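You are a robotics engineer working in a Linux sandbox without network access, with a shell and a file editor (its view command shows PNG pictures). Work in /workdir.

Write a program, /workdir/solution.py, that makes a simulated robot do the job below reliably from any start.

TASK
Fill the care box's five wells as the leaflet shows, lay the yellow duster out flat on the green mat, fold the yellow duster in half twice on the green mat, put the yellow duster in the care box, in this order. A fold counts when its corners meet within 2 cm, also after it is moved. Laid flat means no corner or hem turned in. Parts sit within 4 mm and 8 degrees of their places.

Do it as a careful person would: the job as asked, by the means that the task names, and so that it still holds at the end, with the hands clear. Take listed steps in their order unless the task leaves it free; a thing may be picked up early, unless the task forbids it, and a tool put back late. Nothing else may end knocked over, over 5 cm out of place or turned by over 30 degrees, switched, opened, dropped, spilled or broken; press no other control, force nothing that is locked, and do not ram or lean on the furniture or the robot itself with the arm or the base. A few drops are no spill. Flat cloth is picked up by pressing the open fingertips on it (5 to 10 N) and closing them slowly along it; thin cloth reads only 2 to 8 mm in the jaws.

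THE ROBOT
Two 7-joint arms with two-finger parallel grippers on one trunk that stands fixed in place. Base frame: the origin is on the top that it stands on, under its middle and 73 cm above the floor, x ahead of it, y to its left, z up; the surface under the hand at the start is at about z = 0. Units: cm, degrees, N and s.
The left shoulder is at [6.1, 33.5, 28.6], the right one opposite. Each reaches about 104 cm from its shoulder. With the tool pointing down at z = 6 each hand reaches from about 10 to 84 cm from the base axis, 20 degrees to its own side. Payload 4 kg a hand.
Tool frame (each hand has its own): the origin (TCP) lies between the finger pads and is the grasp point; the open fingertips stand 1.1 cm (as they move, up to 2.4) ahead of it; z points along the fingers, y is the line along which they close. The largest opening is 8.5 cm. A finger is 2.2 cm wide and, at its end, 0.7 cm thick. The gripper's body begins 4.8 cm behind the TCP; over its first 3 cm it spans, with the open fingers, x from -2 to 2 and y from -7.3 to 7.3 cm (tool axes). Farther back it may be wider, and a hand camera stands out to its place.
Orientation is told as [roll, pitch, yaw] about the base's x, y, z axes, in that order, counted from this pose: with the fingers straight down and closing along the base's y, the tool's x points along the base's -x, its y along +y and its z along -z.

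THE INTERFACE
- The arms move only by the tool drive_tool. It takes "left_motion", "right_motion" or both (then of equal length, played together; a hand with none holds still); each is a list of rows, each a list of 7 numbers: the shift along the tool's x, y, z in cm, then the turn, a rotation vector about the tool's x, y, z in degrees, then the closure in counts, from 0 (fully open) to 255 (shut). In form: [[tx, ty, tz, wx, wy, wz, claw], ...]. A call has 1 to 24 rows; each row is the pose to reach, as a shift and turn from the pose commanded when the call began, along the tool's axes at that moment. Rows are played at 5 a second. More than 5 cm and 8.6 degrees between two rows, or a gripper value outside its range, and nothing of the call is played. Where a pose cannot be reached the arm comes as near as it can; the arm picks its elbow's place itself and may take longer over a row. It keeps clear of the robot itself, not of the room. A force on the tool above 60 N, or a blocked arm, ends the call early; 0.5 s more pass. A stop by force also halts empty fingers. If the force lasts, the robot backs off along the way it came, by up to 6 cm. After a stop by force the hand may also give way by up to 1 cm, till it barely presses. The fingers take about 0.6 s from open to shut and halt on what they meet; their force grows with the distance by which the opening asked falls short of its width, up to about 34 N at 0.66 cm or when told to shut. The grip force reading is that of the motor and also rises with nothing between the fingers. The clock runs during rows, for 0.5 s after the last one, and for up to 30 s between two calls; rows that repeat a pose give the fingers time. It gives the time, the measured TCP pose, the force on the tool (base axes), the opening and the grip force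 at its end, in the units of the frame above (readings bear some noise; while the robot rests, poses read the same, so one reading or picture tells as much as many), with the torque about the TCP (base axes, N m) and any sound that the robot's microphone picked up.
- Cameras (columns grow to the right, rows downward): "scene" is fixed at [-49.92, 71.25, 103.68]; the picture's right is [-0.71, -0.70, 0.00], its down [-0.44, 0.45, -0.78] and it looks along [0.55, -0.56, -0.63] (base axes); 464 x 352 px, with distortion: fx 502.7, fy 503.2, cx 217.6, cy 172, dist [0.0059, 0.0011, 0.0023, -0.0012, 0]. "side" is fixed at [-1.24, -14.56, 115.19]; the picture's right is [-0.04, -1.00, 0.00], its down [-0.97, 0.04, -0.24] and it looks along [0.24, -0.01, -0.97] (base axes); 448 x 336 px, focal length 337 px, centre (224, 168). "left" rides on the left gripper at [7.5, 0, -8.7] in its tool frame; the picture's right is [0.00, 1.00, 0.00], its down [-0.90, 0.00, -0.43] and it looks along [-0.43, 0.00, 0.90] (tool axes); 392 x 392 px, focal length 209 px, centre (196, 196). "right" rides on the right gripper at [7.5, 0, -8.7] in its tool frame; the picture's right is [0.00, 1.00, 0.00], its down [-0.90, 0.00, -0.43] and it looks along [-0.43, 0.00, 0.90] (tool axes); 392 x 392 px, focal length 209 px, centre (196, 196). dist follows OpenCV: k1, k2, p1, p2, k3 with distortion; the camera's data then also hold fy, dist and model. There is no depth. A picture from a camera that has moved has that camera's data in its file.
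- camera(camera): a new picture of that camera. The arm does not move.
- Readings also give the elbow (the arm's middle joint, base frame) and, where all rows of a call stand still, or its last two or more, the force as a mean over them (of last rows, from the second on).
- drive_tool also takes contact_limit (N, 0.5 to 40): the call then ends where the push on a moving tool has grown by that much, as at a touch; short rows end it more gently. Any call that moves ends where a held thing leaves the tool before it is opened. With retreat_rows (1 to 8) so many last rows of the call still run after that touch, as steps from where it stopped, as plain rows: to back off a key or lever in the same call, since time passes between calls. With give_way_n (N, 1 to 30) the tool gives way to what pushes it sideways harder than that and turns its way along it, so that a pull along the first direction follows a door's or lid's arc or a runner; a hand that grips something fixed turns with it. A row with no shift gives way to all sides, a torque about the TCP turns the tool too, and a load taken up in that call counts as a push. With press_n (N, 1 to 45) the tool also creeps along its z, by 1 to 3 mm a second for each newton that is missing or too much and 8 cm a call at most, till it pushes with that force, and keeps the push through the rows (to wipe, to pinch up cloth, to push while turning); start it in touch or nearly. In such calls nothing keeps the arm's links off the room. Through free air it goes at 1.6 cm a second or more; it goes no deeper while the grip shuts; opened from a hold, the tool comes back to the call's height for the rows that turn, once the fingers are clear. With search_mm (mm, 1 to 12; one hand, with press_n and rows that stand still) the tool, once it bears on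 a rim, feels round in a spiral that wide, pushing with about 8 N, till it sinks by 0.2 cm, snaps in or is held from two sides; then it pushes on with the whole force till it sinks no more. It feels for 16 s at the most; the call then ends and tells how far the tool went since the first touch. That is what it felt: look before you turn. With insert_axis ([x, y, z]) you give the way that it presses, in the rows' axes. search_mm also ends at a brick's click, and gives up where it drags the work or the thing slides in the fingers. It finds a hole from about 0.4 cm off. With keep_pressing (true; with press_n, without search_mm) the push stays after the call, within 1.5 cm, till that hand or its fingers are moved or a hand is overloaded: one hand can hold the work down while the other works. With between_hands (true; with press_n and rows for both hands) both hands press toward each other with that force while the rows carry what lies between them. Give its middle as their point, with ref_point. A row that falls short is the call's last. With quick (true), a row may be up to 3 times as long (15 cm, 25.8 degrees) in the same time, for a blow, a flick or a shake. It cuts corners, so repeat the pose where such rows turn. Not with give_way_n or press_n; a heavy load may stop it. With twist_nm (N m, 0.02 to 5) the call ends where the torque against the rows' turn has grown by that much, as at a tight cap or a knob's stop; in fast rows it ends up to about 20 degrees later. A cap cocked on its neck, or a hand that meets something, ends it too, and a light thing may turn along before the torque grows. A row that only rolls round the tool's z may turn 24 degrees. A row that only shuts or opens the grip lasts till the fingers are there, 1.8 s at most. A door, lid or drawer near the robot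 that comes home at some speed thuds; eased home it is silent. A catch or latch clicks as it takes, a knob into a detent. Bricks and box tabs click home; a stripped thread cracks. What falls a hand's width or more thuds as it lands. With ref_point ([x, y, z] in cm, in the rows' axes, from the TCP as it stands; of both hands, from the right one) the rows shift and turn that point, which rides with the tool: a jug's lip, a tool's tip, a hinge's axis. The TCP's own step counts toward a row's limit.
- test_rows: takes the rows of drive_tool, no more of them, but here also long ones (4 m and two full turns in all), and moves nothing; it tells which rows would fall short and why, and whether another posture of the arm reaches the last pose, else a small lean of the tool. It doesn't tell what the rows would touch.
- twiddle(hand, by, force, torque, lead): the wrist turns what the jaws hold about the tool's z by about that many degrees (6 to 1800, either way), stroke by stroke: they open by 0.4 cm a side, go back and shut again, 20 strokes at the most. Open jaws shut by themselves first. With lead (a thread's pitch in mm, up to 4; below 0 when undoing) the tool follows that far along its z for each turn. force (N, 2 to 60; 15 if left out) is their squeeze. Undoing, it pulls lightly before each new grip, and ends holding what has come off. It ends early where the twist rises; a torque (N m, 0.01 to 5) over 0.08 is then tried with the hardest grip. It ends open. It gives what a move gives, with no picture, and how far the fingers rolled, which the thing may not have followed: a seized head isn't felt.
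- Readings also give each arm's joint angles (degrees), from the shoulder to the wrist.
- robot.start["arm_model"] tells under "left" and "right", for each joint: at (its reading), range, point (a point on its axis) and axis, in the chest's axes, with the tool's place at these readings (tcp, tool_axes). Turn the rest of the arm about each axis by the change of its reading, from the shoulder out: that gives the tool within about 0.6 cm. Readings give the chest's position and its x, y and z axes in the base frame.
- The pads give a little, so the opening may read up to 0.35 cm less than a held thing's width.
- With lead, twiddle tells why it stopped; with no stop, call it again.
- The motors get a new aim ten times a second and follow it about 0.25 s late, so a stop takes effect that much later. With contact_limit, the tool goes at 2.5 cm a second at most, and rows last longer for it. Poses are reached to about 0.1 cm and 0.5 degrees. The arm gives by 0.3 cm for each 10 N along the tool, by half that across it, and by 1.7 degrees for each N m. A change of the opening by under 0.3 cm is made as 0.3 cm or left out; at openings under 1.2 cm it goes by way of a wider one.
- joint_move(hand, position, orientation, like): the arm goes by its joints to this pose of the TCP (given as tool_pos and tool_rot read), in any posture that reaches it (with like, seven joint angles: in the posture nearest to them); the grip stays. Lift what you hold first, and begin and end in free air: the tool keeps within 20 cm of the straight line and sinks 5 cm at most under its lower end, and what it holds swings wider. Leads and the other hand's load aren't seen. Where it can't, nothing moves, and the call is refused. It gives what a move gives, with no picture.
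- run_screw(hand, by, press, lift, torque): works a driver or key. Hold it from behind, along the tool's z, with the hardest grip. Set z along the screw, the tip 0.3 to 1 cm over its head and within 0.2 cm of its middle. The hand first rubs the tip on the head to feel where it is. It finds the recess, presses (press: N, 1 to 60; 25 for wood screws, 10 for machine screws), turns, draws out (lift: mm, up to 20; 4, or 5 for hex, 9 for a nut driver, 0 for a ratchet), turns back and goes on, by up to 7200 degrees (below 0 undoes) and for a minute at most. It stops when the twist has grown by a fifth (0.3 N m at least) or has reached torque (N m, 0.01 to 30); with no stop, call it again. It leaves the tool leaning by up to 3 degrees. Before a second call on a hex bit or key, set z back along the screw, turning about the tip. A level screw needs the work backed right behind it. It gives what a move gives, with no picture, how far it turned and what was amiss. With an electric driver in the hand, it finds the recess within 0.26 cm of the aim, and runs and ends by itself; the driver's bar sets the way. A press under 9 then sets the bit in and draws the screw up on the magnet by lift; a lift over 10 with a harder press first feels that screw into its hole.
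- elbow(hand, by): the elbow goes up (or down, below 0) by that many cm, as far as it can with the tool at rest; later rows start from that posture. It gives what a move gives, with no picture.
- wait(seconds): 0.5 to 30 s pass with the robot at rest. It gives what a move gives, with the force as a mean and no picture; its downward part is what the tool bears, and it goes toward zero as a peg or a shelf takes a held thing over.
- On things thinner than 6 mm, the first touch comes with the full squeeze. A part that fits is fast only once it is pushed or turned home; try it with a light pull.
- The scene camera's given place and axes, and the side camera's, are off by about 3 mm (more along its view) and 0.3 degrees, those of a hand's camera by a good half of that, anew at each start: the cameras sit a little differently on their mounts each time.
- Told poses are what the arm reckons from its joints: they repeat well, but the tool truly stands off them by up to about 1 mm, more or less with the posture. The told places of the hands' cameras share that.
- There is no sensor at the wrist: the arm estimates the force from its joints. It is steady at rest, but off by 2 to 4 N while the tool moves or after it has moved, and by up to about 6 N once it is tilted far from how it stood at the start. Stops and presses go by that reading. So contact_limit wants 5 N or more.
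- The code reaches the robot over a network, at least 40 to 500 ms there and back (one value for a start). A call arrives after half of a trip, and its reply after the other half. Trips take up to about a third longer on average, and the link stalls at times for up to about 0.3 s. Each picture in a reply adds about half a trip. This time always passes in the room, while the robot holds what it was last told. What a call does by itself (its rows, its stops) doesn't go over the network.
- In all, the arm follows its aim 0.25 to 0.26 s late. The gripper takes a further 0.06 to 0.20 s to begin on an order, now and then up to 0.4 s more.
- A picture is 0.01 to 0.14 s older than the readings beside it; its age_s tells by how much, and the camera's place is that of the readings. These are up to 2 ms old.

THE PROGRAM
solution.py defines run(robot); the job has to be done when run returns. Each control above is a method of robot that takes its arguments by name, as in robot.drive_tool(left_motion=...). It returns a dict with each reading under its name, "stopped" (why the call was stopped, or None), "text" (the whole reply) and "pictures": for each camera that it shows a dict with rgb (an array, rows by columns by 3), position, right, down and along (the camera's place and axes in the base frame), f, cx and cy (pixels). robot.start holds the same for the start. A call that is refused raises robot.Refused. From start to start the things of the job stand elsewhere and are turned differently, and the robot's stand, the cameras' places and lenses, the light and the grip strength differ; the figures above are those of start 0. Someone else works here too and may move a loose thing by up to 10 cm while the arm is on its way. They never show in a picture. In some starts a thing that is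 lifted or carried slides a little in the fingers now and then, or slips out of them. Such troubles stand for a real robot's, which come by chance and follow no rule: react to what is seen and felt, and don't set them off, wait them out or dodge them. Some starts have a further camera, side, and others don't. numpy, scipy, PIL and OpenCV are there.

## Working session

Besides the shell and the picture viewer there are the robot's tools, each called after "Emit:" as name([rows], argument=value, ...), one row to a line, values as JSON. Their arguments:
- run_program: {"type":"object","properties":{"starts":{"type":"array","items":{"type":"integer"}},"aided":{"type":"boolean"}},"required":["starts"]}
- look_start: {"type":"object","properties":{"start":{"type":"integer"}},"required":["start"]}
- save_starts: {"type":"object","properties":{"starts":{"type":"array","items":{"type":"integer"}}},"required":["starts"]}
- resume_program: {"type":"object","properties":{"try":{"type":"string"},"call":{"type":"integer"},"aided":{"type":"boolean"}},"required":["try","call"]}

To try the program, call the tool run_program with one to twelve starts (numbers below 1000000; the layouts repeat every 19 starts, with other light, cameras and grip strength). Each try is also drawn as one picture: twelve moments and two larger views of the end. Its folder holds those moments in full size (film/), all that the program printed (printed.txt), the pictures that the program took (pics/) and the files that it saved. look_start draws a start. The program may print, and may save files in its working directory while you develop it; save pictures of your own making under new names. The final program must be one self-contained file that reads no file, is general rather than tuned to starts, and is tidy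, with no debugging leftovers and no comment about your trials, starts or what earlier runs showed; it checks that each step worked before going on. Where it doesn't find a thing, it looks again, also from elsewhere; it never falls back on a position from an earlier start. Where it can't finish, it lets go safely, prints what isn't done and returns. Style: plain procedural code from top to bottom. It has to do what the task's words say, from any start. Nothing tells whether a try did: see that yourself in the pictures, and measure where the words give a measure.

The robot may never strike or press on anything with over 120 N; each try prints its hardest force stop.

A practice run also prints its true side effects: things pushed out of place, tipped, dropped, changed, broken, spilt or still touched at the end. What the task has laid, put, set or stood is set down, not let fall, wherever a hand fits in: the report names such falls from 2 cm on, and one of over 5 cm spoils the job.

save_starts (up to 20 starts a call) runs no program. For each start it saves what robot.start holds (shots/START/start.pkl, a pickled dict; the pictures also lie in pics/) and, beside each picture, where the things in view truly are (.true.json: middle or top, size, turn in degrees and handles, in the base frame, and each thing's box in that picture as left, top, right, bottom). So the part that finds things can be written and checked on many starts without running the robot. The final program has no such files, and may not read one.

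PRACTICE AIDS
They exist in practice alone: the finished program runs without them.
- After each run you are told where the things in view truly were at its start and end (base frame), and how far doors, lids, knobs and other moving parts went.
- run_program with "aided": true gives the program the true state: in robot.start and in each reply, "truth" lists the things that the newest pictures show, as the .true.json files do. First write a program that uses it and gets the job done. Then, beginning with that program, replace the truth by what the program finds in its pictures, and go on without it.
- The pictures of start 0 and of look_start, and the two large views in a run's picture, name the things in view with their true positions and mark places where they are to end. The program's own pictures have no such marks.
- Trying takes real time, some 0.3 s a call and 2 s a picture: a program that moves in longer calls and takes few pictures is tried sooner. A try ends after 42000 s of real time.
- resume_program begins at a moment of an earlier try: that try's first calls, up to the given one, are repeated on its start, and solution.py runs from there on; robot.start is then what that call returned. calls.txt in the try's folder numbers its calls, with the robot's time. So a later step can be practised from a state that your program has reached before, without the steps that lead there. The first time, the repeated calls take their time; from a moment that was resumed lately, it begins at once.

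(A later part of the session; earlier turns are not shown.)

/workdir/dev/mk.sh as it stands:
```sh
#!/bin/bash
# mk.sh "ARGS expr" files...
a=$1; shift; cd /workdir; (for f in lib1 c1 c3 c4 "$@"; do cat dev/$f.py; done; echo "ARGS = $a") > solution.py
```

```bash
cd /workdir; cat s/motion.py; cat s/debug.py; cat s/main.py; cat mk.sh
```

```text
"""Fills the care box's wells, spreads the duster, folds it twice and puts it in the box."""
import cv2
import numpy as np
from scipy import ndimage, spatial
from scipy.spatial.transform import Rotation as Rot

UP = np.array([0.0, 0.0, 1.0])
HANDS = ('left', 'right')
SHOULDER = {'left': np.array([6.0, 33.0, 28.6]), 'right': np.array([6.0, -33.0, 28.6])}
UPPER_ARM, FOREARM, WRIST = 42.1, 31.4, 30.95
TIP = 2.35                                  # fingertips ahead of the TCP, jaws half shut or less
EYE = np.array([7.5, 0.0, -8.7])            # hand camera in the tool frame
ZERO_POSE = np.diag([-1.0, 1.0, -1.0])
SHUT = 255

S = {}                                      # robot, newest readings, commanded poses, things found


class Failed(Exception):
    """A step could not be done."""


# ---------------------------------------------------------------- geometry

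def unit(v):
    return np.asarray(v, float) / np.linalg.norm(v)


def wrap(angle):
    return (angle + 180) % 360 - 180


def heading(v):
    return float(np.degrees(np.arctan2(v[1], v[0])))


def way(angle):
    return np.array([np.cos(np.radians(angle)), np.sin(np.radians(angle)), 0.0])


def at(p, z):
    return np.array([p[0], p[1], z], float)


def dist(a, b):
    return float(np.hypot(a[0] - b[0], a[1] - b[1]))


def turn(axis, angle):
    return Rot.from_rotvec(unit(axis) * angle, degrees=True).as_matrix()


def downward(yaw, tilt=0):
    """Tool axes with the camera on the side yaw, the fingers tilted toward that side about their closing line."""
    c, s = np.cos(np.radians(tilt)), np.sin(np.radians(tilt))
    return np.stack([c * way(yaw) + s * UP, way(yaw - 90), s * way(yaw) - c * UP], axis=1)


def lean_and_yaw(R):
    axis = np.cross(-UP, R[:, 2])
    size = np.linalg.norm(axis)
    lean = axis / size * np.arctan2(size, -R[2, 2]) if size > 1e-9 else axis
    return lean, heading(Rot.from_rotvec(-lean).apply(R[:, 0]))


def ring(centre, radius, z, count=16):
    a = np.linspace(0, 2 * np.pi, count, endpoint=False)
    return np.stack([centre[0] + radius * np.cos(a), centre[1] + radius * np.sin(a), np.full(count, float(z))], axis=1)


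def frame(centre, yaw, length, width, z, step=1.0):
    """Points along the sides of a level rectangle, counterclockwise."""
    corners = [at(centre, z) + u * length / 2 * way(yaw) + v * width / 2 * way(yaw + 90)
               for u, v in ((1, 1), (-1, 1), (-1, -1), (1, -1), (1, 1))]
    return np.vstack([np.linspace(a, b, int(np.ceil(dist(a, b) / step)), endpoint=False)
                      for a, b in zip(corners, corners[1:])])


# ---------------------------------------------------------------- the arms

def posture(hand, p, R):
    """Elbow-up joint angles for a pose, and the distance from shoulder to wrist."""
    w = p - WRIST * R[:, 2] - SHOULDER[hand]
    span = np.linalg.norm(w)
    a, b, d = UPPER_ARM, FOREARM, np.clip(span, 12, UPPER_ARM + FOREARM - 0.01)
    q1 = np.arctan2(w[1], w[0])
    q2 = np.arccos(w[2] / span) - np.arccos((a * a + d * d - b * b) / (2 * a * d))
    q4 = np.pi - np.arccos((a * a + b * b - d * d) / (2 * a * b))
    M = (turn(UP, np.degrees(q1)) @ turn([0, 1, 0], np.degrees(q2 + q4))).T @ R * [-1, -1, 1]
    q5, q6, q7 = np.arctan2(M[1, 2], M[0, 2]), np.arccos(np.clip(M[2, 2], -1, 1)), np.arctan2(M[2, 1], -M[2, 0])
    s = 1 if hand == 'left' else -1
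    return np.degrees([-s * q1, q2, 0, q4, s * q5, q6, s * q7]), span


def slack(hand, p, R):
    """How far inside its comfortable range the arm is at a pose, in cm; below 0 when outside."""
    q, span = posture(hand, p, R)
    return min(span - 27.5, 70.5 - span, (105 - q[5]) / 3, (166 - abs(q[6])) / 8, (150 - abs(q[4])) / 8)


def reading(hand, name):
    return S['last'][hand + '_' + name]


def measured(hand):
    R = Rot.from_euler('xyz', reading(hand, 'tool_rot'), degrees=True).as_matrix() @ ZERO_POSE
    return np.array(reading(hand, 'tool_pos'), float), R


def claw(gap):
    return float(np.interp(gap, [0, 4.17, 5.24, 8.52], [229, 126.5, 100, 0]))


def begin(robot):
    S.update(robot=robot, last=robot.start, parts={}, seated=set(), done=0)
    if 'clock' not in robot.start: S['last'] = robot.wait(seconds=0.5)  #D
    S['aim'] = {hand: measured(hand) for hand in HANDS}
    S['claw'] = {hand: claw(reading(hand, 'finger_gap')) for hand in HANDS}


def rows_for(hand, path):
    """Rows for poses, counted from the commanded one; a turn past half a circle goes on the same way round."""
    (p0, R0), rows, spin = S['aim'][hand], [], np.zeros(3)
    for p, R, closure in path:
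        short = Rot.from_matrix(R0.T @ R).as_rotvec(degrees=True)
        spin = min(short, short - 360 * short / max(np.linalg.norm(short), 1e-9), key=lambda v: np.linalg.norm(v - spin))
        rows.append([float(value) for value in (*R0.T @ (p - p0), *spin, closure)])
    return rows


def play(paths, **options):
    """Plays rows, given for each hand as (position, axes, closure). Returns whether all were reached.

    Rows count from the commanded pose. The note of that is set right whenever a hand has come to rest.
    """
    count = max(len(path) for path in paths.values())
    for k in range(0, count, 24):
        part = {hand: (path + path[-1:] * (count - len(path)))[k:k + 24] for hand, path in paths.items()}
        reply = S['last'] = S['robot'].drive_tool(**{h + '_motion': rows_for(h, part[h]) for h in part}, **options)
        S['calls'] += 1  #D
        short = bool(reply['stopped']) or 'short' in reply['text']
        if short: log('SHORT', *[measured(h)[0] for h in part], ' '.join(l[:130] for l in said(reply) if 'allow a turn' not in l))  #D
        for hand, path in part.items():
            p, R, S['claw'][hand] = path[-1]
            here, axes = measured(hand)
            resting = len(path) > 1 and np.allclose(path[-2][0], p) and np.allclose(path[-2][1], R)
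            if not short and 'press_n' not in options and np.linalg.norm(here - p) > 0.6: log('LAG', hand, p, here - p)  #D
            if 'press_n' in options and not reply['stopped']:
                p, R = here + 0.03 * options['press_n'] * axes[:, 2], axes
            elif short or resting:
                p, R = here, axes
            S['aim'][hand] = (p, R)
        if short:
            return False
    return True


def move(ways, step=4.5, hold=0, **options):
    """Moves the hands together through waypoints (position, axes[, closure])."""
    count = max(len(w) for w in ways.values())
    points = {hand: [(*S['aim'][hand], S['claw'][hand])] for hand in ways}
    for hand, w in ways.items():
        for goal in w + w[-1:] * (count - len(w)):
            points[hand].append((goal[0], goal[1], goal[2] if len(goal) > 2 else points[hand][-1][2]))
    spins = {h: [Rot.from_matrix(a[1].T @ b[1]).as_rotvec() for a, b in zip(P, P[1:])] for h, P in points.items()}
    costs = [max(max(np.linalg.norm(P[i + 1][0] - P[i][0]) / step, np.degrees(np.linalg.norm(spins[h][i])) / 8, 1e-3)
                 for h, P in points.items()) for i in range(count)]
    ends = np.concatenate([[0], np.cumsum(costs)])
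    paths = {hand: [] for hand in ways}
    for t in np.linspace(0, ends[-1], int(np.ceil(ends[-1])) + 1)[1:]:
        i = min(np.searchsorted(ends, t) - 1, count - 1)
        f = (t - ends[i]) / costs[i]
        for hand, P in points.items():
            R = P[i][1] @ Rot.from_rotvec(spins[hand][i] * f).as_matrix()
            paths[hand].append((P[i][0] + f * (P[i + 1][0] - P[i][0]), R, P[i + 1][2]))
    return play({hand: path + path[-1:] * hold for hand, path in paths.items()}, **options)


def stay(hands, closures, rises=None, **options):
    """Works the jaws on the spot, or straight above it."""
    rises = [0] * len(closures) if rises is None else rises
    return play({h: [(S['aim'][h][0] + z * UP, S['aim'][h][1], c) for c, z in zip(closures, rises)] for h in hands},
                **options)


def settle(hand, pose, step=2.5):
    """Brings a hand to rest at a pose, as exactly as its readings tell."""
    for _ in range(3):
        move({hand: [pose]}, step=step, hold=2)
        if np.linalg.norm(S['aim'][hand][0] - pose[0]) < 0.06:
            break


def reachable(ways):
    """Whether the hands can go together through their poses."""
    S['calls'] += 1  #D
    try:
        text = S['robot'].test_rows(**{hand + '_motion': rows_for(hand, [(*pose[:2], 0) for pose in poses])
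                                       for hand, poses in ways.items()})['text']
    except S['robot'].Refused as e:
        log('TEST REFUSED', e)  #D
        return False
    if 'short' in text: log('TEST', text[:200])  #D
    return 'short' not in text


def route(hand, start, goal, bow=0, count=8):
    """Waypoints on which the wrist swings round the shoulder and the last joint keeps off its stop, bowed sideways."""
    ends = []
    for p, R in (start, goal):
        w = p - WRIST * R[:, 2] - SHOULDER[hand]
        lean, yaw = lean_and_yaw(R)
        ends.append([np.hypot(w[0], w[1]), heading(w), p[2], wrap(yaw - heading(w)), *turn(UP, -heading(w)) @ lean])
    poses = []
    for k, (radius, bearing, z, yaw, *lean) in enumerate(np.linspace(*ends, count + 1)[1:], 1):
        R = turn(UP, bearing) @ Rot.from_rotvec(lean).as_matrix() @ downward(yaw)
        aside = bow * np.sin(np.pi * k / count) * way(heading(goal[0] - start[0]) + 90)
        poses.append((at(SHOULDER[hand] + radius * way(bearing) + WRIST * R[:, 2] + aside, z), R))
    return poses


def raised(pose, z):
    return at(pose[0], max(pose[0][2], z)), pose[1]


def repose(hand, pose):
    """Goes to a pose by the joints, ending elbow-up. Returns whether the arm did."""
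    p, R = pose
    angles = Rot.from_matrix(R @ ZERO_POSE).as_euler('xyz', degrees=True)
    try:
        S['last'] = S['robot'].joint_move(hand=hand, position=p.tolist(), orientation=angles.tolist(),
                                          like=posture(hand, p, R)[0].tolist())
    except S['robot'].Refused as e:
        log('REFUSED', hand, p, e)  #D
        return False
    S['calls'] += 1  #D
    S['last'] = S['robot'].wait(seconds=0.5)
    S['calls'] += 1  #D
    S['aim'][hand] = measured(hand)
    return np.linalg.norm(S['aim'][hand][0] - p) < 1.5


def askew(hand):
    """How far the joints have wandered from the elbow-up posture, in degrees."""
    return np.abs(posture(hand, *measured(hand))[0] - reading(hand, 'joint angles')).max()


def straighten(hand):
    """Brings an arm whose hand is in free air back to the elbow-up posture, if it has wandered far from it."""
    if askew(hand) > 60:
        show(hand, 'ASKEW')  #D
        side = SHOULDER[hand] * [0, 1, 0] / 33
        places = [np.array([x, 0, z]) + y * side for x, y, z in ((42, 42, 34), (26, 68, 34), (50, 24, 36))]
        any(repose(hand, pose) for pose in [S['aim'][hand]] + [(p, downward(heading(p - SHOULDER[hand]))) for p in places])


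def ways_to(hand, goal, height=16, count=8):
    """Lists of waypoints to a pose, clear of the leaflet and no lower than height on the way."""
    start = raised(S['aim'][hand], height)
    for bow in (0, 12, -12, 24, -24):
        path = route(hand, start, raised(goal, height), bow, count)
        if all(clearance(*pose, 8.5, leaflet()) > 0.5 for pose in path):
            yield [start] + path + [goal]


def free_way(hand, goal, height=16):
    """The first way to a pose that the arm can follow, or None."""
    return next((path for path in ways_to(hand, goal, height) if reachable({hand: path})), None)


def travel(hand, goal, height=16):
    """Takes an empty hand to a pose, opening it on the way. Returns whether it got there."""
    path = free_way(hand, goal, height)
    if path and move({hand: path[:1] + [(*pose, 0) for pose in path[1:]]}):
        return True
    move({hand: [raised(S['aim'][hand], 26)]})
    stay([hand], [0])
    return repose(hand, raised(goal, 26)) and move({hand: [goal]})


def park(hand):
    """Takes a hand out of the other one's way."""
    p, yaw = ([36, 52, 30], 25) if hand == 'left' else ([24, -70, 32], -60)
    pose = np.array(p, float), downward(yaw)
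    if np.linalg.norm(S['aim'][hand][0] - p) > 3:
        travel(hand, pose)
    straighten(hand)


def other(hand):
    return HANDS[hand == 'left']


def eye_pose(hand, eye, yaw, tilt=0):
    """The pose that puts a hand's camera at eye, or as near below it as the arm reaches."""
    for drop in range(0, 30, 2):
        for more in (0, 6, 12, 18, 24):
            R = downward(yaw, tilt + more)
            z = eye[2] - drop
            p = at(eye, z) - way(yaw) * z * np.tan(np.radians(more)) - R @ EYE
            if slack(hand, p, R) >= 0:
                return p, R
    return None


def picture(hand, tag=None):
    reply = S['robot'].camera(camera=hand)
    keep(reply, hand, tag)  #D
    return study(reply['pictures'][hand], measured(hand), reading(hand, 'finger_gap'))


import pickle, time
np.set_printoptions(precision=2, suppress=True, linewidth=200)
LIMIT = 5200; T0 = time.time(); S.update(calls=0, n=0, truth={})
def log(*a):
    with open('log.txt', 'a') as f:
        print('[%5.1f|%4.0f|%d]' % (S['last']['clock'], time.time() - T0, S['calls']), *a, file=f)
def said(r):
    return [l for l in r['text'].split('\n') if not l.startswith(('left_', 'right_', 'chest', 'clock', 'truth'))]
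def keep(r, cam, tag):
    S['calls'] += 1; S['n'] += 1
    for t in r.get('truth') or []: S['truth'][t['name'] + (' top' if 'top' in t else '')] = t
    pickle.dump({'pic': r['pictures'][cam], 'truth': r.get('truth'), 'read': {k: v for k, v in S['last'].items() if k not in ('pictures', 'truth', 'text')}}, open('p%02d_%s.pkl' % (S['n'], tag or cam), 'wb'))
def show(h, tag=''):
    r = S['last']
    log(tag, h, r[h + '_tool_pos'], 'F', r[h + '_wrist_force'], 'gap', r[h + '_finger_gap'], 'gf', r[h + '_grip_force'], 'q', np.round(r[h + '_joint angles']).astype(int))
def shows(hands, tag=''):
    for h in hands: show(h, tag)
def true(name):
    for t in S['last'].get('truth') or []: S['truth'][t['name'] + (' top' if 'top' in t else '')] = t
    return S['truth'].get(name)
def du(tag=''):
    t = true('yellow duster')
    if t: log(tag, 'duster', t['own_corners'], t['top_z'], t['lies_open'])
NAMES = {'jar': 'beeswax jar', 'bottle': 'oak oil bottle', 'green pot': 'green touch-up pot', 'blue pot': 'blue touch-up pot', 'cork': 'cork block'}
def told(name):
    t = true(NAMES[name])
    log('found', name, S['parts'][name], t and (t['centre'], t['yaw'], t['tilt']), np.round(S['fit'][:2], 2))


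def pairs(tag):
    t = true('yellow duster')
    if t:
        C = np.array(t['own_corners']); log('RESULT', tag, sorted(round(float(np.linalg.norm(C[i] - C[j])), 1) for i in range(4) for j in range(i)))


# ---------------------------------------------------------------- the job

STEPS = ('fill the wells', 'lay the duster out flat', 'fold it twice', 'put it in the box')


def let_go_safely():
    """Lowers whatever a hand still holds till it rests, opens the hand and lifts it clear."""
    for hand in HANDS:
        p, R = S['aim'][hand] = measured(hand)
        gap = reading(hand, 'finger_gap')
        if S['claw'][hand] == SHUT and gap > THIN:
            move({hand: [(at(p, TIP + 1), R)]}, step=0.5, contact_limit=6)
            let_go(hand, min(gap + 2, 8.5))
        move({hand: [raised(S['aim'][hand], 20)]})


def run(robot):
    begin(robot)
    try:
        fill_wells()
        put_duster_away()
        log('DONE')  #D
    except (Failed, robot.Refused) as trouble:
        log('FAILED', trouble)  #D
        print(f"Not done: {', '.join(STEPS[S['done']:])} ({trouble}).")
        let_go_safely()
#!/bin/bash
cd /workdir; (cat s/motion.py s/debug.py; for f in "$@"; do cat s/$f.py; done) > solution.py
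python3 dev/lint.py solution.py
```

```bash
cd /workdir; cat s/cloth.py
```

```text
# ---------------------------------------------------------------- seeing the duster

SIDE = 31.2                                 # of the duster
NEAREST = 15.0                              # hanging cloth is clear of the robot's feet from here on
THIN, TWO_LAYERS = 0.1, 0.34                # the least that the jaws read on it
CELL, PACE = 0.2, 0.25                      # grain of a top view; step along an outline


def on_mat(x, y, z=0):
    return S['mat'][0] + turn(UP, S['mat'][1]) @ [x, y, z]


def on_cloth(place, layers=1):
    return at(place, floor_under(place[None])[0] + 0.25 * layers - 0.1)


def yellow(rgb):
    r, g, b = np.moveaxis(blur(rgb, 0.8), -1, 0)
    excess = (r + g) / 2 - b
    purity = excess / (r + 10)
    core = (purity > 0.45) & (g > 0.65 * r) & (g < 1.05 * r) & (excess > 40)
    if core.sum() < 50:
        return core
    return (r > 0.97 * g) & (g > 0.65 * r) & ((excess > 0.5 * np.median(excess[core])) | (purity > 0.42) & (excess > 25))


def trace(pic, centre, z=0.4):
    """The duster in a picture: its outline counterclockwise, how creased it looks along that, and whether all is in view."""
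    steps = np.arange(-44, 44, CELL)
    places = np.stack(np.meshgrid(centre[0] + steps, centre[1] + steps, [z], indexing='ij'), axis=-1)[:, :, 0]
    uv = project(pic, places)
    rgb, shown = sample(pic['rgb'].astype(np.float32), uv), sample(pic['open'], uv) > 0.9
    mask = cv2.morphologyEx((yellow(rgb) & shown).astype(np.uint8), cv2.MORPH_CLOSE, np.ones((3, 3)))
    loop = max(cv2.findContours(mask, cv2.RETR_EXTERNAL, cv2.CHAIN_APPROX_NONE)[0], key=cv2.contourArea, default=None)
    if loop is None or cv2.contourArea(loop) * CELL ** 2 < 60:
        return None
    inner = cv2.erode(cv2.drawContours(np.zeros_like(mask), [loop], 0, 1, -1), np.ones((5, 5))).astype(np.float32)

    def local_mean(image, cm):
        return blur(image * inner, cm / CELL) / (blur(inner, cm / CELL) + 1e-6)

    tone = np.log(rgb + 25)
    creases = local_mean(sum(np.abs(local_mean(t, 0.3) - local_mean(t, 1.2)) for t in (tone[..., 1], tone[..., 2])), 2)
    cells = tuple(loop[::-1, 0, ::-1].T)
    line = ndimage.gaussian_filter1d(np.column_stack([places[cells], creases[cells]]), 1.5, axis=0, mode='wrap')
    line = line if area(line) > 0 else line[::-1]
    run = np.cumsum(np.linalg.norm((line - np.roll(line, 1, 0))[:, :2], axis=1))
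    line = np.stack([np.interp(np.arange(0, run[-1], PACE), run, column, period=run[-1]) for column in line.T], axis=1)
    return dict(outline=line[:, :3] * [1, 1, 0], creases=line[:, 3], whole=cv2.erode(shown * np.uint8(1), np.ones((5, 5)))[cells].all())


def area(outline):
    return float(np.sum(outline[:, 0] * np.roll(outline[:, 1], -1) - outline[:, 1] * np.roll(outline[:, 0], -1)) / 2)


def bends(outline, near, far):
    """At each point of an outline: the inner angle between the stretches near to far cm either way, and its middle heading."""
    back, on = (np.roll(outline, s * int(far / PACE), 0) - np.roll(outline, s * int(near / PACE), 0) for s in (1, -1))
    angle = np.degrees(np.arctan2(np.cross(on, back)[:, 2], (on * back).sum(axis=1))) % 360
    return angle, np.degrees(np.arctan2(on[:, 1], on[:, 0])) + angle / 2


def tips(outline):
    angle = bends(outline, 0, 2)[0]
    return np.flatnonzero((angle == ndimage.minimum_filter1d(angle, 21, mode='wrap')) & (angle < 145))


def rectangle(outline):
    """The least rectangle round an outline: its middle, its yaw, its depth along that and its width."""
    yaw = (cv2.minAreaRect(outline[:, :2].astype(np.float32))[2] + 45) % 90 - 45
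    local = outline @ turn(UP, yaw)
    return turn(UP, yaw) @ (local.max(axis=0) + local.min(axis=0)) / 2, yaw, *np.ptp(local, axis=0)[:2]


def corners(outline):
    """Where the lines along an outline's four sides meet: far left, near left, near right, far right."""
    ends = np.linalg.norm(frame(*rectangle(outline), 0, 99)[:, None] - outline, axis=2).argmin(axis=1)
    lines = []
    for a, b in zip(np.roll(ends, 1), ends):
        run = outline[(a + np.arange(10, max((b - a) % len(outline) - 10, 12))) % len(outline), :2]
        normal = np.linalg.svd(run - run.mean(axis=0))[2][1]
        lines.append([*normal, -normal @ run.mean(axis=0)])
    meets = np.cross(lines, np.roll(lines, -1, 0))
    return meets / (meets[:, 2:] + 1e-9) * [1, 1, 0]


def measures(outline):
    """An outline's sides (far, left, near, right), and how far it stays from each of their corners."""
    points = corners(outline)
    return np.linalg.norm(points - np.roll(points, 1, 0), axis=1), np.linalg.norm(points[:, None] - outline, axis=2).min(axis=1)


def lies_on_mat(outline):
    return np.abs((outline - S['mat'][0]) @ turn(UP, S['mat'][1]))[:, :2].max() < 21


def stand_by(hand):
    """Takes a hand off the mat."""
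    if hand == 'left':
        park(hand)
    else:
        travel(hand, leaning(hand, at([24, S['mat'][0][1] - 36], 24), 0))


def look_at_duster(centre, height=52, hand='left', tag='look'):
    """The whole duster from above. Looks from other places till it is in view."""
    z, elsewhere = max(centre[2], 0.4), [on_mat(-4, 26), on_mat(0, 0), on_mat(2, -30), on_mat(10, 24), on_mat(-16, 40)]
    for attempt in range(8):
        stand_by(other(hand))
        pose = eye_pose(hand, at(centre, height), 0, 8)
        shape = pose and travel(hand, pose) and trace(picture(hand, tag), centre, z)
        if shape and (shape['whole'] or attempt > 2):
            du(tag); log('area %.0f' % area(shape['outline']), 'sides, cuts', *(m.round(1) for m in measures(shape['outline'])))  #D
            for either in HANDS:
                straighten(either)
            return shape
        log('LOOK AGAIN', centre, bool(pose), bool(shape))  #D
        centre = rectangle(shape['outline'])[0] if shape else elsewhere[attempt % len(elsewhere)]
        hand, height = 'left' if centre[1] > on_mat(0, -20)[1] else 'right', min(height + 10, 52)
    raise Failed('the duster is nowhere to be seen')


# ---------------------------------------------------------------- holding cloth

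def at_tips(tip, R):
    """The pose in which the lowest edge of the fingertips is at the height of tip."""
    return tip - TIP * R[:, 2] + 1.1 * abs(R[2, 0]) * UP, R


def leaning(hand, tip, yaw, away=ORIGIN):
    """A pose for the fingertips, the wrist leaning by the vector away (degrees) and along the arm as its reach needs."""
    base = Rot.from_rotvec(np.cross(UP, away), degrees=True).as_matrix() @ downward(yaw)
    side, best = np.cross(tip - SHOULDER[hand], UP), (-np.inf, None)
    for angle in sorted(range(-44, 70, 2), key=abs):
        pose = at_tips(tip, turn(side, angle) @ base)
        best = max(best, (slack(hand, *pose), pose), key=lambda b: b[0])
        if best[0] > 1:
            break
    return best[1]


def limbs(hand, p, R):
    """Balls (x, y, z, radius) that cover a hand, its camera and its arm."""
    local = np.array([[0, 1.6, 0, 1.6], [0, -1.6, 0, 1.6], [0, 3.5, -5.5, 2.8], [0, -3.5, -5.5, 2.8], [7.5, 0, -10.5, 3.4],
                      *([0, 0, -z, 4.4] for z in (10, 15, 20, 25, WRIST))])
    q = np.radians(posture(hand, p, R)[0])
    wrist = p - WRIST * R[:, 2]
    elbow = SHOULDER[hand] + UPPER_ARM * (np.sin(q[1]) * way(heading(wrist - SHOULDER[hand])) + np.cos(q[1]) * UP)
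    return np.vstack([np.column_stack([p + local[:, :3] @ R.T, local[:, 3]]), np.linspace([*wrist, 4.6], [*elbow, 5], 6)[1:],
                      np.linspace([*elbow, 5], [*SHOULDER[hand], 5.5], 7)[1:]])


def hold_poses(hand, grip, keys, slant=0):
    """A hand's poses for keys (middle, spin, widening) of a pair of hands; grip is its (offset from their middle, yaw).

    The right wrist leans to the right by slant degrees at least.
    """
    offset, yaw = grip
    span, poses = 2 * np.linalg.norm(offset), []
    for middle, spin, more in keys:
        out = turn(UP, spin) @ offset * 2 / max(span, 1)
        tip = middle + out * (span + more) / 2
        across = max(slant, np.clip(1.8 * (tip[1] - 12), 0, 36) * np.clip((tip[2] - 1.2) / 7, 0, 1) * out[0] ** 2) * (hand == 'right')
        poses.append(leaning(hand, tip, yaw + spin, out * np.clip(1.5 * (25 - span - more), 0, 19) + across * way(-90)))
    return poses


def pinch_choices(hand, spot, middle, keys, points):
    """The ways, as (cost, pose, yaw, balls), for a hand to pinch at a spot and to follow keys.

    A spot is a place, a closing line, how strictly that is meant, and any shifts that the hand is to make there.
    """
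    place, closing, strictness, *shifts = spot
    choices = []
    for yaw in closing + 90 + np.arange(0, 360, 15):
        cost = strictness * abs(wrap(2 * (yaw - closing - 90))) / 2
        later = hold_poses(hand, (at(place - middle, 0), yaw), keys) if cost < 100 else None
        if later is None or any(slack(hand, *pose) < 0 or clearance(*pose, 4, points) < 0.5 for pose in later):
            continue
        rolls = [posture(hand, *pose)[0][6] for pose in later]
        for tilt in (0, 8, -8, 16, -16, 24, -24, 32, -32, 40):
            p, R = at_tips(place, downward(yaw, tilt))
            roll = np.array([posture(hand, p, R)[0][6]] + rolls)
            if (np.abs(np.diff(roll)).max(initial=0) < 170
                    and all(min(slack(hand, p + shift + z * UP, R) for z in (0, 7)) >= 0 and clearance(p + shift, R, 5, points) > 0.5
                            for shift in [ORIGIN] + shifts)):
                strain = abs(tilt) + 0.04 * np.abs(roll).max() + 0.5 * max(0, np.abs(roll).max() - 130)
                choices.append((cost + strain, (p, R), yaw, [limbs(hand, *pose) for pose in [(p, R)] + later]))
    return sorted(choices, key=lambda choice: choice[0])[:70]


def pinch_plans(spots, lift, lay, margin=5):
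    """Ways for one hand or both to pinch at spots and to follow the keys of lift and lay clear of each other.

    The cheapest comes first; each of the others has a wrist turned differently.
    """
    middle, points = np.mean([spot[0] for spot in spots.values()], axis=0), obstacles()
    choices = [pinch_choices(hand, spot, middle, [lift[-1], lay[-1]], points) for hand, spot in spots.items()]
    if not all(choices):
        return
    costs = sum(np.meshgrid(*([choice[0] for choice in c] for c in choices), indexing='ij'))
    yaws = np.array(np.meshgrid(*([choice[2] for choice in c] for c in choices), indexing='ij'))
    if len(choices) == 2:
        a, b = (np.array([choice[3] for choice in c]) for c in choices)
        room = np.array([(np.linalg.norm(balls[:, :, None, :3] - b[:, :, None, :, :3], axis=-1)
                          - balls[:, :, None, 3] - b[:, :, None, :, 3]).min(axis=(1, 2, 3)) for balls in a])
        costs = costs + np.where(room < 1.5, np.inf, 8 * np.maximum(0, margin - room))
    for _ in range(4):
        if costs.min() < np.inf:
            best = {hand: c[k] for hand, c, k in zip(spots, choices, np.unravel_index(np.argmin(costs), costs.shape))}
            yield dict(cost=costs.min(), lift=lift, lay=lay, poses={hand: choice[1] for hand, choice in best.items()},
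                       grips={hand: (at(spots[hand][0] - middle, 0), choice[2]) for hand, choice in best.items()})
            costs[np.all([np.abs(wrap(y - choice[2])) < 40 for y, choice in zip(yaws, best.values())], axis=0)] = np.inf


def reach_down(plan, gap):
    """Sets the fingertips just above the cloth, if the arms can follow the whole plan. Returns whether it did."""
    poses = plan['poses']
    log('GRIPS', *(p + TIP * R[:, 2] for p, R in poses.values()), 'cost %.0f spin %.0f' % (plan['cost'], plan['lift'][-1][1]), *[(round(wrap(g[1])), round(np.degrees(np.arcsin(poses[h][1][2, 0])))) for h, g in plan['grips'].items()])  #D
    ways, points = {}, obstacles()
    for hand, (p, R) in poses.items():
        beside = p + 9 * UP + unit(SHOULDER[hand] * [0, 1, 0]) * 10 * (len(poses) - 1)
        roomy = all(clearance(place, R, 8.5, points) > 1 for place in np.linspace(at(beside, 16), p + 6 * UP, 5))
        path = next(ways_to(hand, (beside if roomy and slack(hand, beside, R) > 0 else p + 9 * UP, R)), None)
        if path is None:
            return False
        ways[hand] = path[:-1] + [(p + 6 * UP, R, claw(gap))]
    return (reachable({hand: path + [poses[hand]] + hold_poses(hand, plan['grips'][hand], plan['lift'])
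                       + hold_poses(hand, plan['grips'][hand], plan['lay'], plan.get('slant', 0)) for hand, path in ways.items()})
            and move(ways, hold=2) and move({hand: [(p + 0.3 * UP, R)] for hand, (p, R) in poses.items()}, step=2.5))


def first_reached(plans, gap):
    return next((plan for plan in plans if reach_down(plan, gap)), None)


def shorter(gap):
    """By how much the fingers reach less far when they are wide open."""
    return 0.215 * max(0, gap - 4.6)


def pinch(hands, gap, force, pinning=None):
    """Presses the open fingertips on the cloth, shuts them along it and lifts a little.

    With pinning, a direction for each hand, the finger on that side stays where it is and the other sweeps up to it.
    """
    for wait in (3, 0, 0):
        gaps = [gap] * wait + list(np.linspace(gap, 0, max(7, int(gap) + 2))[1:]) + [0]
        if play({hand: [(S['aim'][hand][0] + (gap - g) / 2 * (pinning[hand] if pinning else 0) + (shorter(gap) - shorter(g)) * UP,
                         S['aim'][hand][1], claw(g) if g else SHUT) for g in gaps] for hand in hands}, press_n=force):
            break
        gap = max(reading(hand, 'finger_gap') for hand in hands)
    pinched = [reading(hand, 'finger_gap') for hand in hands]  #D
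    play({hand: [(measured(hand)[0] + z * UP, S['aim'][hand][1], SHUT) for z in (0.2, 0.2, 0.7, 1.4, 2.2, 2.2)] for hand in hands})
    log('pinched', pinched, [reading(hand, 'finger_gap') for hand in hands], 'gap %.1f F %.0f' % (gap, force))  #D


def holds_cloth(hands):
    return all(reading(hand, 'finger_gap') > THIN for hand in hands)


def release(hands, gap=4.5):
    play({hand: [(p - min(s, 3) * R[:, 2] + max(s - 3, 0) * UP, R, claw(gap)) for s in (0, 0, 0, 1, 3, 6, 10)]
          for hand, (p, R) in S['aim'].items() if hand in hands})


def take_cloth(poses, centre, gap, force, least=1.5 * THIN):
    """Pinches the cloth in each hand; one that finds too little tries again nearer to centre. Returns whether all hold some."""
    pinch(list(poses), gap, force)
    for hand, (p, R) in poses.items():
        for attempt in (1, 2, 3):
            if reading(hand, 'finger_gap') < least:
                stay([hand], [SHUT] + [claw(gap + 0.3 * attempt)] * 3, [-1.2, -1.2, -1.2, 0.5])
                move({hand: [(p + 0.4 * attempt * way(heading(centre - p - TIP * R[:, 2])) + 0.3 * UP, R)]}, step=1)
                pinch([hand], gap + 0.3 * attempt, force + 2)
    if holds_cloth(poses):
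        return True
    release(list(poses))
    return False


def swing(grips, keys, step=4.5, slant=0, **options):
    """Takes the hands through keys (middle, spin, widening), also if one loses the cloth. Returns whether they got through."""
< truncated lines 284-286 >
.../ 20, abs(b[2] - a[2]) / 6, 0.1)))
        fine += [[u + (v - u) * (k + 1) / count for u, v in zip(a, b)] for k in range(count)]
    ways = {hand: hold_poses(hand, grip, fine, slant) for hand, grip in grips.items()}
    for _ in range(3):
        if move(ways, step=step, **options):
            return True
        if 'left the tool' not in S['last']['text'] or 'contact_limit' in options:
            break
        nearest = np.argmin(sum(np.linalg.norm([p - S['aim'][hand][0] for p, R in ways[hand]], axis=1) for hand in ways))
        ways = {hand: path[nearest:] for hand, path in ways.items()}
    return False


def lift_keys(start, top, spin, more=0):
    """Keys from the table up to top, turning by spin on the way."""
    return [(at(start, 8), 0, 0), (at(0.7 * start + 0.3 * top, 0.75 * top[2] + 1), 0.3 * spin, 0),
            (at(0.3 * start + 0.7 * top, top[2] + 1), 0.7 * spin, more), (top, spin, more)]


def lay_way(end, toward, length, run):
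    """Places through which the top of a hanging cloth goes, so that its lower hem trails and it comes to lie straight."""
    return [at(end - s * way(toward), z) for s, z in ((run, length + 2.5), (run - 1, length + 0.9), (run - 9, length - 1.5), (3.5, 2.6), (0, 1.1))]


def lay_plans(spots, places, spin, more=0, margin=5):
    start = np.mean([spot[0] for spot in spots.values()], axis=0)
    return pinch_plans(spots, lift_keys(start, places[0], spin, more), [(place, spin, more) for place in places[1:]], margin)


def lay(grips, keys, slant=0):
    """Draws the hanging cloth down onto the table."""
    if not swing(grips, keys, 3.2, slant):
        swing(grips, keys[-1:], 3.2)


# ---------------------------------------------------------------- spreading the duster

def tip_spot(outline, index):
    """A place for a pinch just inside a point of the outline, and the heading inward there."""
    angle, inward = (values[index] for values in bends(outline, 0.75, 4))
    depth = np.clip(1.7 / np.sin(np.radians(min(angle, 180)) / 2), 1.9, 3)
    return on_cloth(outline[index] + depth * way(inward)), inward


def hem_spot(outline, index, sense, depth, strictness):
    """A spot for a pinch across the edge that leaves a point of the outline counterclockwise (sense 1) or clockwise.

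    It lies beyond where that edge gets straight, because a corner that is turned in stays so once it has been squeezed.
    """
    angle = bends(outline, 0.75, 4)[0][index]
    if angle < 65:
        place, inward = tip_spot(outline, index)
        return place, inward, 0.3
    edge = outline[(index + sense * np.arange(48)) % len(outline)]
    depths = [sense * np.cross(unit(edge[k + 25] - edge[k]), edge[:k + 26] - edge[k])[:, 2] for k in range(22)]
    first = next((k for k, d in enumerate(depths) if np.abs(d[k:]).max() < 0.4 and d[0] >= 0.07 * k), 0)
    run = edge[first + 4:first + 20]
    along = unit(run[-4:].mean(axis=0) - run[:4].mean(axis=0))
    inward = sense * np.cross(UP, along)
    start = run.mean(axis=0) + along * (along @ (edge[first] - run.mean(axis=0)))
    aside = 2.3 if first > 2 or angle > 100 else np.clip(1.7 + depth / np.tan(np.radians(angle)), 1.7, 3)
    return on_cloth(start + aside * along + depth * inward), heading(inward), strictness


def thin_ends(shape):
    """Points of the outline that stand out and look like one layer; the best first."""
    outline = shape['outline']
    merit = np.linalg.norm(outline - outline.mean(axis=0), axis=1) - 200 * shape['creases']
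    merit -= [max([0] + [9 - dist(point, place) for place in S['held']]) for point in outline]
    peaks = np.flatnonzero(merit == ndimage.maximum_filter1d(merit, 41, mode='wrap'))
    near = [min(tips(outline), key=lambda k: dist(outline[k], outline[peak]), default=peak) for peak in peaks]
    return [k if dist(outline[k], outline[peak]) < 3 else peak
            for _, k, peak in sorted(zip(-merit[peaks], near, peaks))]


def leave_hem(hands, toward):
    """Opens the jaws on a hem that they have laid. If they are square to it they first tip it outward."""
    square = holds_cloth(hands) and all(abs(S['aim'][hand][1][:, 1] @ way(toward)) > 0.9 for hand in hands)
    tipping = turn(way(toward - 90), 25 * square)
    move({hand: [at_tips(at(p + TIP * R[:, 2], 1.05), tipping @ R)] for hand, (p, R) in S['aim'].items() if hand in hands}, step=0.7)
    out = tipping @ way(toward) * square
    play({hand: [(p + gap / 2 * out + z * UP, R, claw(gap)) for gap, z in zip([1.5, 3] + [4.5] * 6, (0, 0, 0, 0, 1, 3, 6, 10))]
          for hand, (p, R) in S['aim'].items() if hand in hands})


def drag_out(shape):
    """Hangs the duster from one point and trails it across the mat, so that a corner comes last. Returns whether it did."""
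    outline = shape['outline']
    places = [on_mat(2, y, z) for y, z in ((33, 45), (25, 41), (14, 32), (-10, 3), (-13, 2.3))]
    for index in thin_ends(shape)[:4]:
        spots = [hem_spot(outline, index, sense, 2.3, 0.5) for sense in (1, -1)]
        plans = [dict(plan, cost=plan['cost'] + extra) for spot in spots for spin, extra in ((wrap(90 - spot[1]), 0), (0, 25))
                 for plan in lay_plans({'left': spot}, places, spin)]
        plan = first_reached(sorted(plans, key=lambda plan: plan['cost'])[:5], 3.6)
        if plan:
            S.update(held=[outline[index]], trail=90, repeats=0)
            if not take_cloth(plan['poses'], outline.mean(axis=0), 3.6, 7):
                return False
            swing(plan['grips'], plan['lift'], hold=1)
            lay(plan['grips'], plan['lay'])
            leave_hem(['left'], -90)
            S['held'] = [places[-1]]
            return True
    return False


def hem_pairs(shape):
    """Stretches (cost, from, to) of the outline that may be a hem, with a corner at one end at least; the likeliest first."""
    outline, count, ends = shape['outline'], len(shape['outline']), tips(shape['outline'])
    doubt = 100 * shape['creases'] + 10
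    doubt[ends] += np.minimum(0.3 * np.abs(bends(outline, 0, 2)[0][ends] - 100), 9) - 10
    depth = outline @ way(S['trail'])
    doubt[ends] -= 4 * (depth[ends] > depth.max() - 3)
    pairs = set()
    for a in ends:
        for sense in (1, -1):
            options = []
            for steps in range(int(14 / PACE), min(int(40 / PACE), count // 2)):
                run = (a + sense * np.arange(steps + 1)) % count
                b, chord = run[-1], outline[run[-1]] - outline[a]
                span = np.linalg.norm(chord)
                if 15 < span < 33.5 and (b in ends or steps % 6 == 0):
                    bulge = sense * np.cross(outline[run] - outline[a], chord / span)[:, 2]
                    held = sum(any(dist(outline[k], place) < 7 for place in S['held']) for k in (a, b))
                    parallel = abs(chord @ way(S['trail'])) < 0.5 * span
                    cost = (doubt[a] + doubt[b] + 0.5 * min(doubt[a], doubt[b]) + 3 * bulge.max() - 3 * bulge.min()
                            + max(0, 30.5 - span) + (0, 0, 12)[held] + 5 * S['repeats'] * parallel * (span < 29.5)
                            + 15 * sum(dist(outline[k], place) < 5 for k in (a, b) for place in S['missed']))
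                    options.append((round(cost, 1), *(a, b)[::sense]))
            pairs.update(sorted(options)[:1])
    return sorted(pairs)


def hem_plans(outline, a, b, depth):
    """The ways for both hands to take a stretch of the outline and to lay the duster out behind it, the stretch leading."""
    out = heading(outline[b] - outline[a]) - 90
    spots = [hem_spot(outline, k, sense, depth, 0.8 if area(outline) > 0.55 * SIDE ** 2 else 0.5) for k, sense in ((a, 1), (b, -1))]
    span = dist(spots[0][0], spots[1][0])
    length = float(np.hypot(27.7, max(0, 27 - span)))
    for toward, (right, left) in ((0, spots), (180, spots[::-1])):
        spin = wrap(toward - out)
        x = max(on_mat(13.5, 0)[0], NEAREST + length + 9) if toward == 0 else max(on_mat(-13.5, 0)[0], NEAREST + 6)
        places = lay_way(at([x, on_mat(0, max(span, 24) / 2 - 14)[1]], 0), toward, length, length + 9)
        for plan in lay_plans({'left': left, 'right': right}, places, spin) if abs(spin) < 125 else ():
            yield dict(plan, cost=plan['cost'] + 0.1 * abs(spin), span=span, toward=toward, ends=outline[[a, b]])


def draw_taut(plan):
    """Moves the left hand away from the right one till the cloth pulls on that. Returns by how much."""
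    top, spin, _ = plan['lift'][-1]
    most, rest = 33 - plan['span'], reading('right', 'wrist_force')[1]
    p, R = measured('left')
    for _ in range(3):
        done = swing({'left': plan['grips']['left']}, [(top + most / 2 * way(90), spin, most)], step=0.5, contact_limit=5)
        pull = reading('right', 'wrist_force')[1] - rest
        log('pull %.1f' % pull, [reading(h, 'finger_gap') for h in HANDS])  #D
        if done or pull > 1.3 or not holds_cloth(HANDS):
            break
    after = measured('left')
    more = (after[0] + TIP * after[1][:, 2] - p - TIP * R[:, 2])[1]
    log('taut %.1f -> %.1f' % (plan['span'], plan['span'] + more))  #D
    return more - 0.8


def wipe(strokes, force, widening=0):
    """Slides each hand's pressed fingertips along its stroke (place, shift). Returns whether the arms could."""
    spots = {hand: (on_cloth(place), heading(shift), 2 if widening else 0.3, shift) for hand, (place, shift) in strokes.items()}
    keys = [(at(spots['left'][0] + spots['right'][0], 16) / 2, 0, 0)]
    if not first_reached(pinch_plans(spots, keys, keys), 1.3):
        return False
    shares = [0, 0, *np.linspace(0, 1, 10), 1, 1]
    play({hand: [(S['aim'][hand][0] + f * shift - 0.15 * max(0, f * widening - 2.7) * UP, S['aim'][hand][1], claw(1.3 + f * widening))
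                 for f in shares] for hand, (_, shift) in strokes.items()}, press_n=force)
    play({hand: [(measured(hand)[0] + z * UP, R, S['claw'][hand]) for z in (1, 3, 6, 10)] for hand, (p, R) in S['aim'].items()})
    return True


def corner_stroke(outline, index, inset, length):
    points = corners(outline)
    out = unit(points[index] - points.mean(axis=0))
    return points[index] - inset * out, length * out


def smooth_corners(outline):
    """Strokes the corners flat, two at a time: the inner finger stays, the outer one slides out over the corner."""
    insets = np.maximum(5.5, 2 * measures(outline)[1] + 1.5)
    for pair in ((0, 3), (1, 2)):
        wipe({hand: corner_stroke(outline, k, insets[k], 2.75) for hand, k in zip(HANDS, pair)}, 4, 5.5)


def unroll(outline, index):
    """Draws the duster away from a corner that is tucked under, pressing on that so that the mat holds it back."""
    cut, hand = measures(outline)[1][index], HANDS[index // 2]
    place, shift = corner_stroke(outline, index, cut + 1.1, -min(2 * cut + 1.5, 6.5))
    for inset in (3, 6, 9):
        strokes = {hand: (place, shift), other(hand): (corner_stroke(outline, index - 2, inset, 0)[0], shift)}
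        if wipe({either: strokes[either] for either in HANDS}, 5):
            break


def slide_onto_mat(outline):
    """Draws the flat duster toward the middle of the mat by its two leading corners."""
    shift = 0.8 * (S['mat'][0] - corners(outline).mean(axis=0))
    for inset in (2.5, 5, 8):
        if wipe({hand: (corner_stroke(outline, k, inset, 0)[0], shift) for hand, k in zip(HANDS, (0, 3) if shift[0] > 0 else (1, 2))}, 5):
            break


def lay_out(shape, gap, force, inset):
    """Lifts the duster by its likeliest hem, draws that taut and lays the rest out behind it. Returns whether it did."""
    outline, plans = shape['outline'], []
    for cost, a, b in hem_pairs(shape)[:5]:
        if sum(rank < cost for rank, plan in plans) < 6:
            plans += [(cost + 0.08 * plan['cost'], plan) for plan in hem_plans(outline, a, b, gap / 2 + inset)]
    plan = first_reached((plan for _, plan in sorted(plans, key=lambda p: p[0])[:12]), gap)
    if plan is None:
        return False
    log('LAY span %.1f to %d' % (plan['span'], plan['toward']), 'var', gap, force, inset)  #D
    if not take_cloth(plan['poses'], outline.mean(axis=0), gap, force):
        S['missed'] += list(plan['ends'])
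        return False
    swing(plan['grips'], plan['lift'], hold=2)
    more = draw_taut(plan) if plan['span'] < 26.8 and holds_cloth(HANDS) else np.clip(27.9 - plan['span'], 0.2, 0.6)
    du('hang')  #D
    lay(plan['grips'], [(at(place, max(place[2], 2.3)) + more / 2 * way(90), spin, more) for place, spin, _ in plan['lay']])
    du('laid')  #D
    leave_hem(HANDS, plan['toward'])
    S.update(held=[measured(hand)[0] for hand in HANDS], trail=plan['toward'] + 180, missed=[],
             repeats=(S['repeats'] if abs(plan['lift'][-1][1]) < 40 else 0) + 1)
    return True


def flatten(shape, allowance):
    """Smooths a duster that is nearly flat, and mends what little is left. Returns how it lies then and whether that will do."""
    for attempt in range(7):
        outline = shape['outline']
        sides, cuts = measures(outline)
        even = attempt > 0 and sides.min() > 30.1 - allowance and area(outline) > 945 - 25 * allowance
        square = cuts.max() < 0.9 + allowance / 2
        if even and square and lies_on_mat(outline):
            return shape, True
        if sides.min() < 28.5 or area(outline) < 905 or attempt == 6:
            break
        if even and square:
            log('SLIDE')  #D
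            slide_onto_mat(outline)
        elif attempt in (1, 3) and not square:
            log('UNROLL', cuts.argmax())  #D
            unroll(outline, cuts.argmax())
        elif attempt in (0, 2, 4):
            smooth_corners(outline)
        else:
            break
        shape = look_at_duster(on_mat(0, 0), tag='smooth')
    return shape, False


def spread(shape):
    """Lays the duster out flat on the mat. Returns its outline.

    Where a lay brings no gain the jaws had several layers, so the next one takes another bite.
    """
    S.update(missed=[], repeats=0)
    bites = ((4.2, 7, 0.3), (2.8, 5, 0), (3, 4, 1.2))
    lays = stalls = smoothings = 0
    for _ in range(24):
        if area(shape['outline']) > 905 and measures(shape['outline'])[0].min() > 28.5:
            shape, flat = flatten(shape, min(0.2 * smoothings, 0.8))
            if flat:
                return shape['outline']
            smoothings += 1
        if time.time() - T0 > LIMIT: raise Failed('time')  #D
        share = area(shape['outline']) / SIDE ** 2
        hang = share < 0.45 and lays % 4 == 0 or len(S['missed']) > 4
        done = drag_out(shape) if hang else lay_out(shape, *(bites[stalls % 3] if share < 0.7 else (4.2, 7, -0.1)))
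        if not done:
            S['missed'] += [ORIGIN]
        elif hang:
            S['missed'] = []
        lays = lays + done if share < 0.45 else 1
        shape = look_at_duster(on_mat(2, 5 * hang) if done else rectangle(shape['outline'])[0], tag='op')
        stalls = 0 if hang or area(shape['outline']) / SIDE ** 2 > share + 0.15 else stalls + 1
    raise Failed('the duster does not come to lie flat')
```

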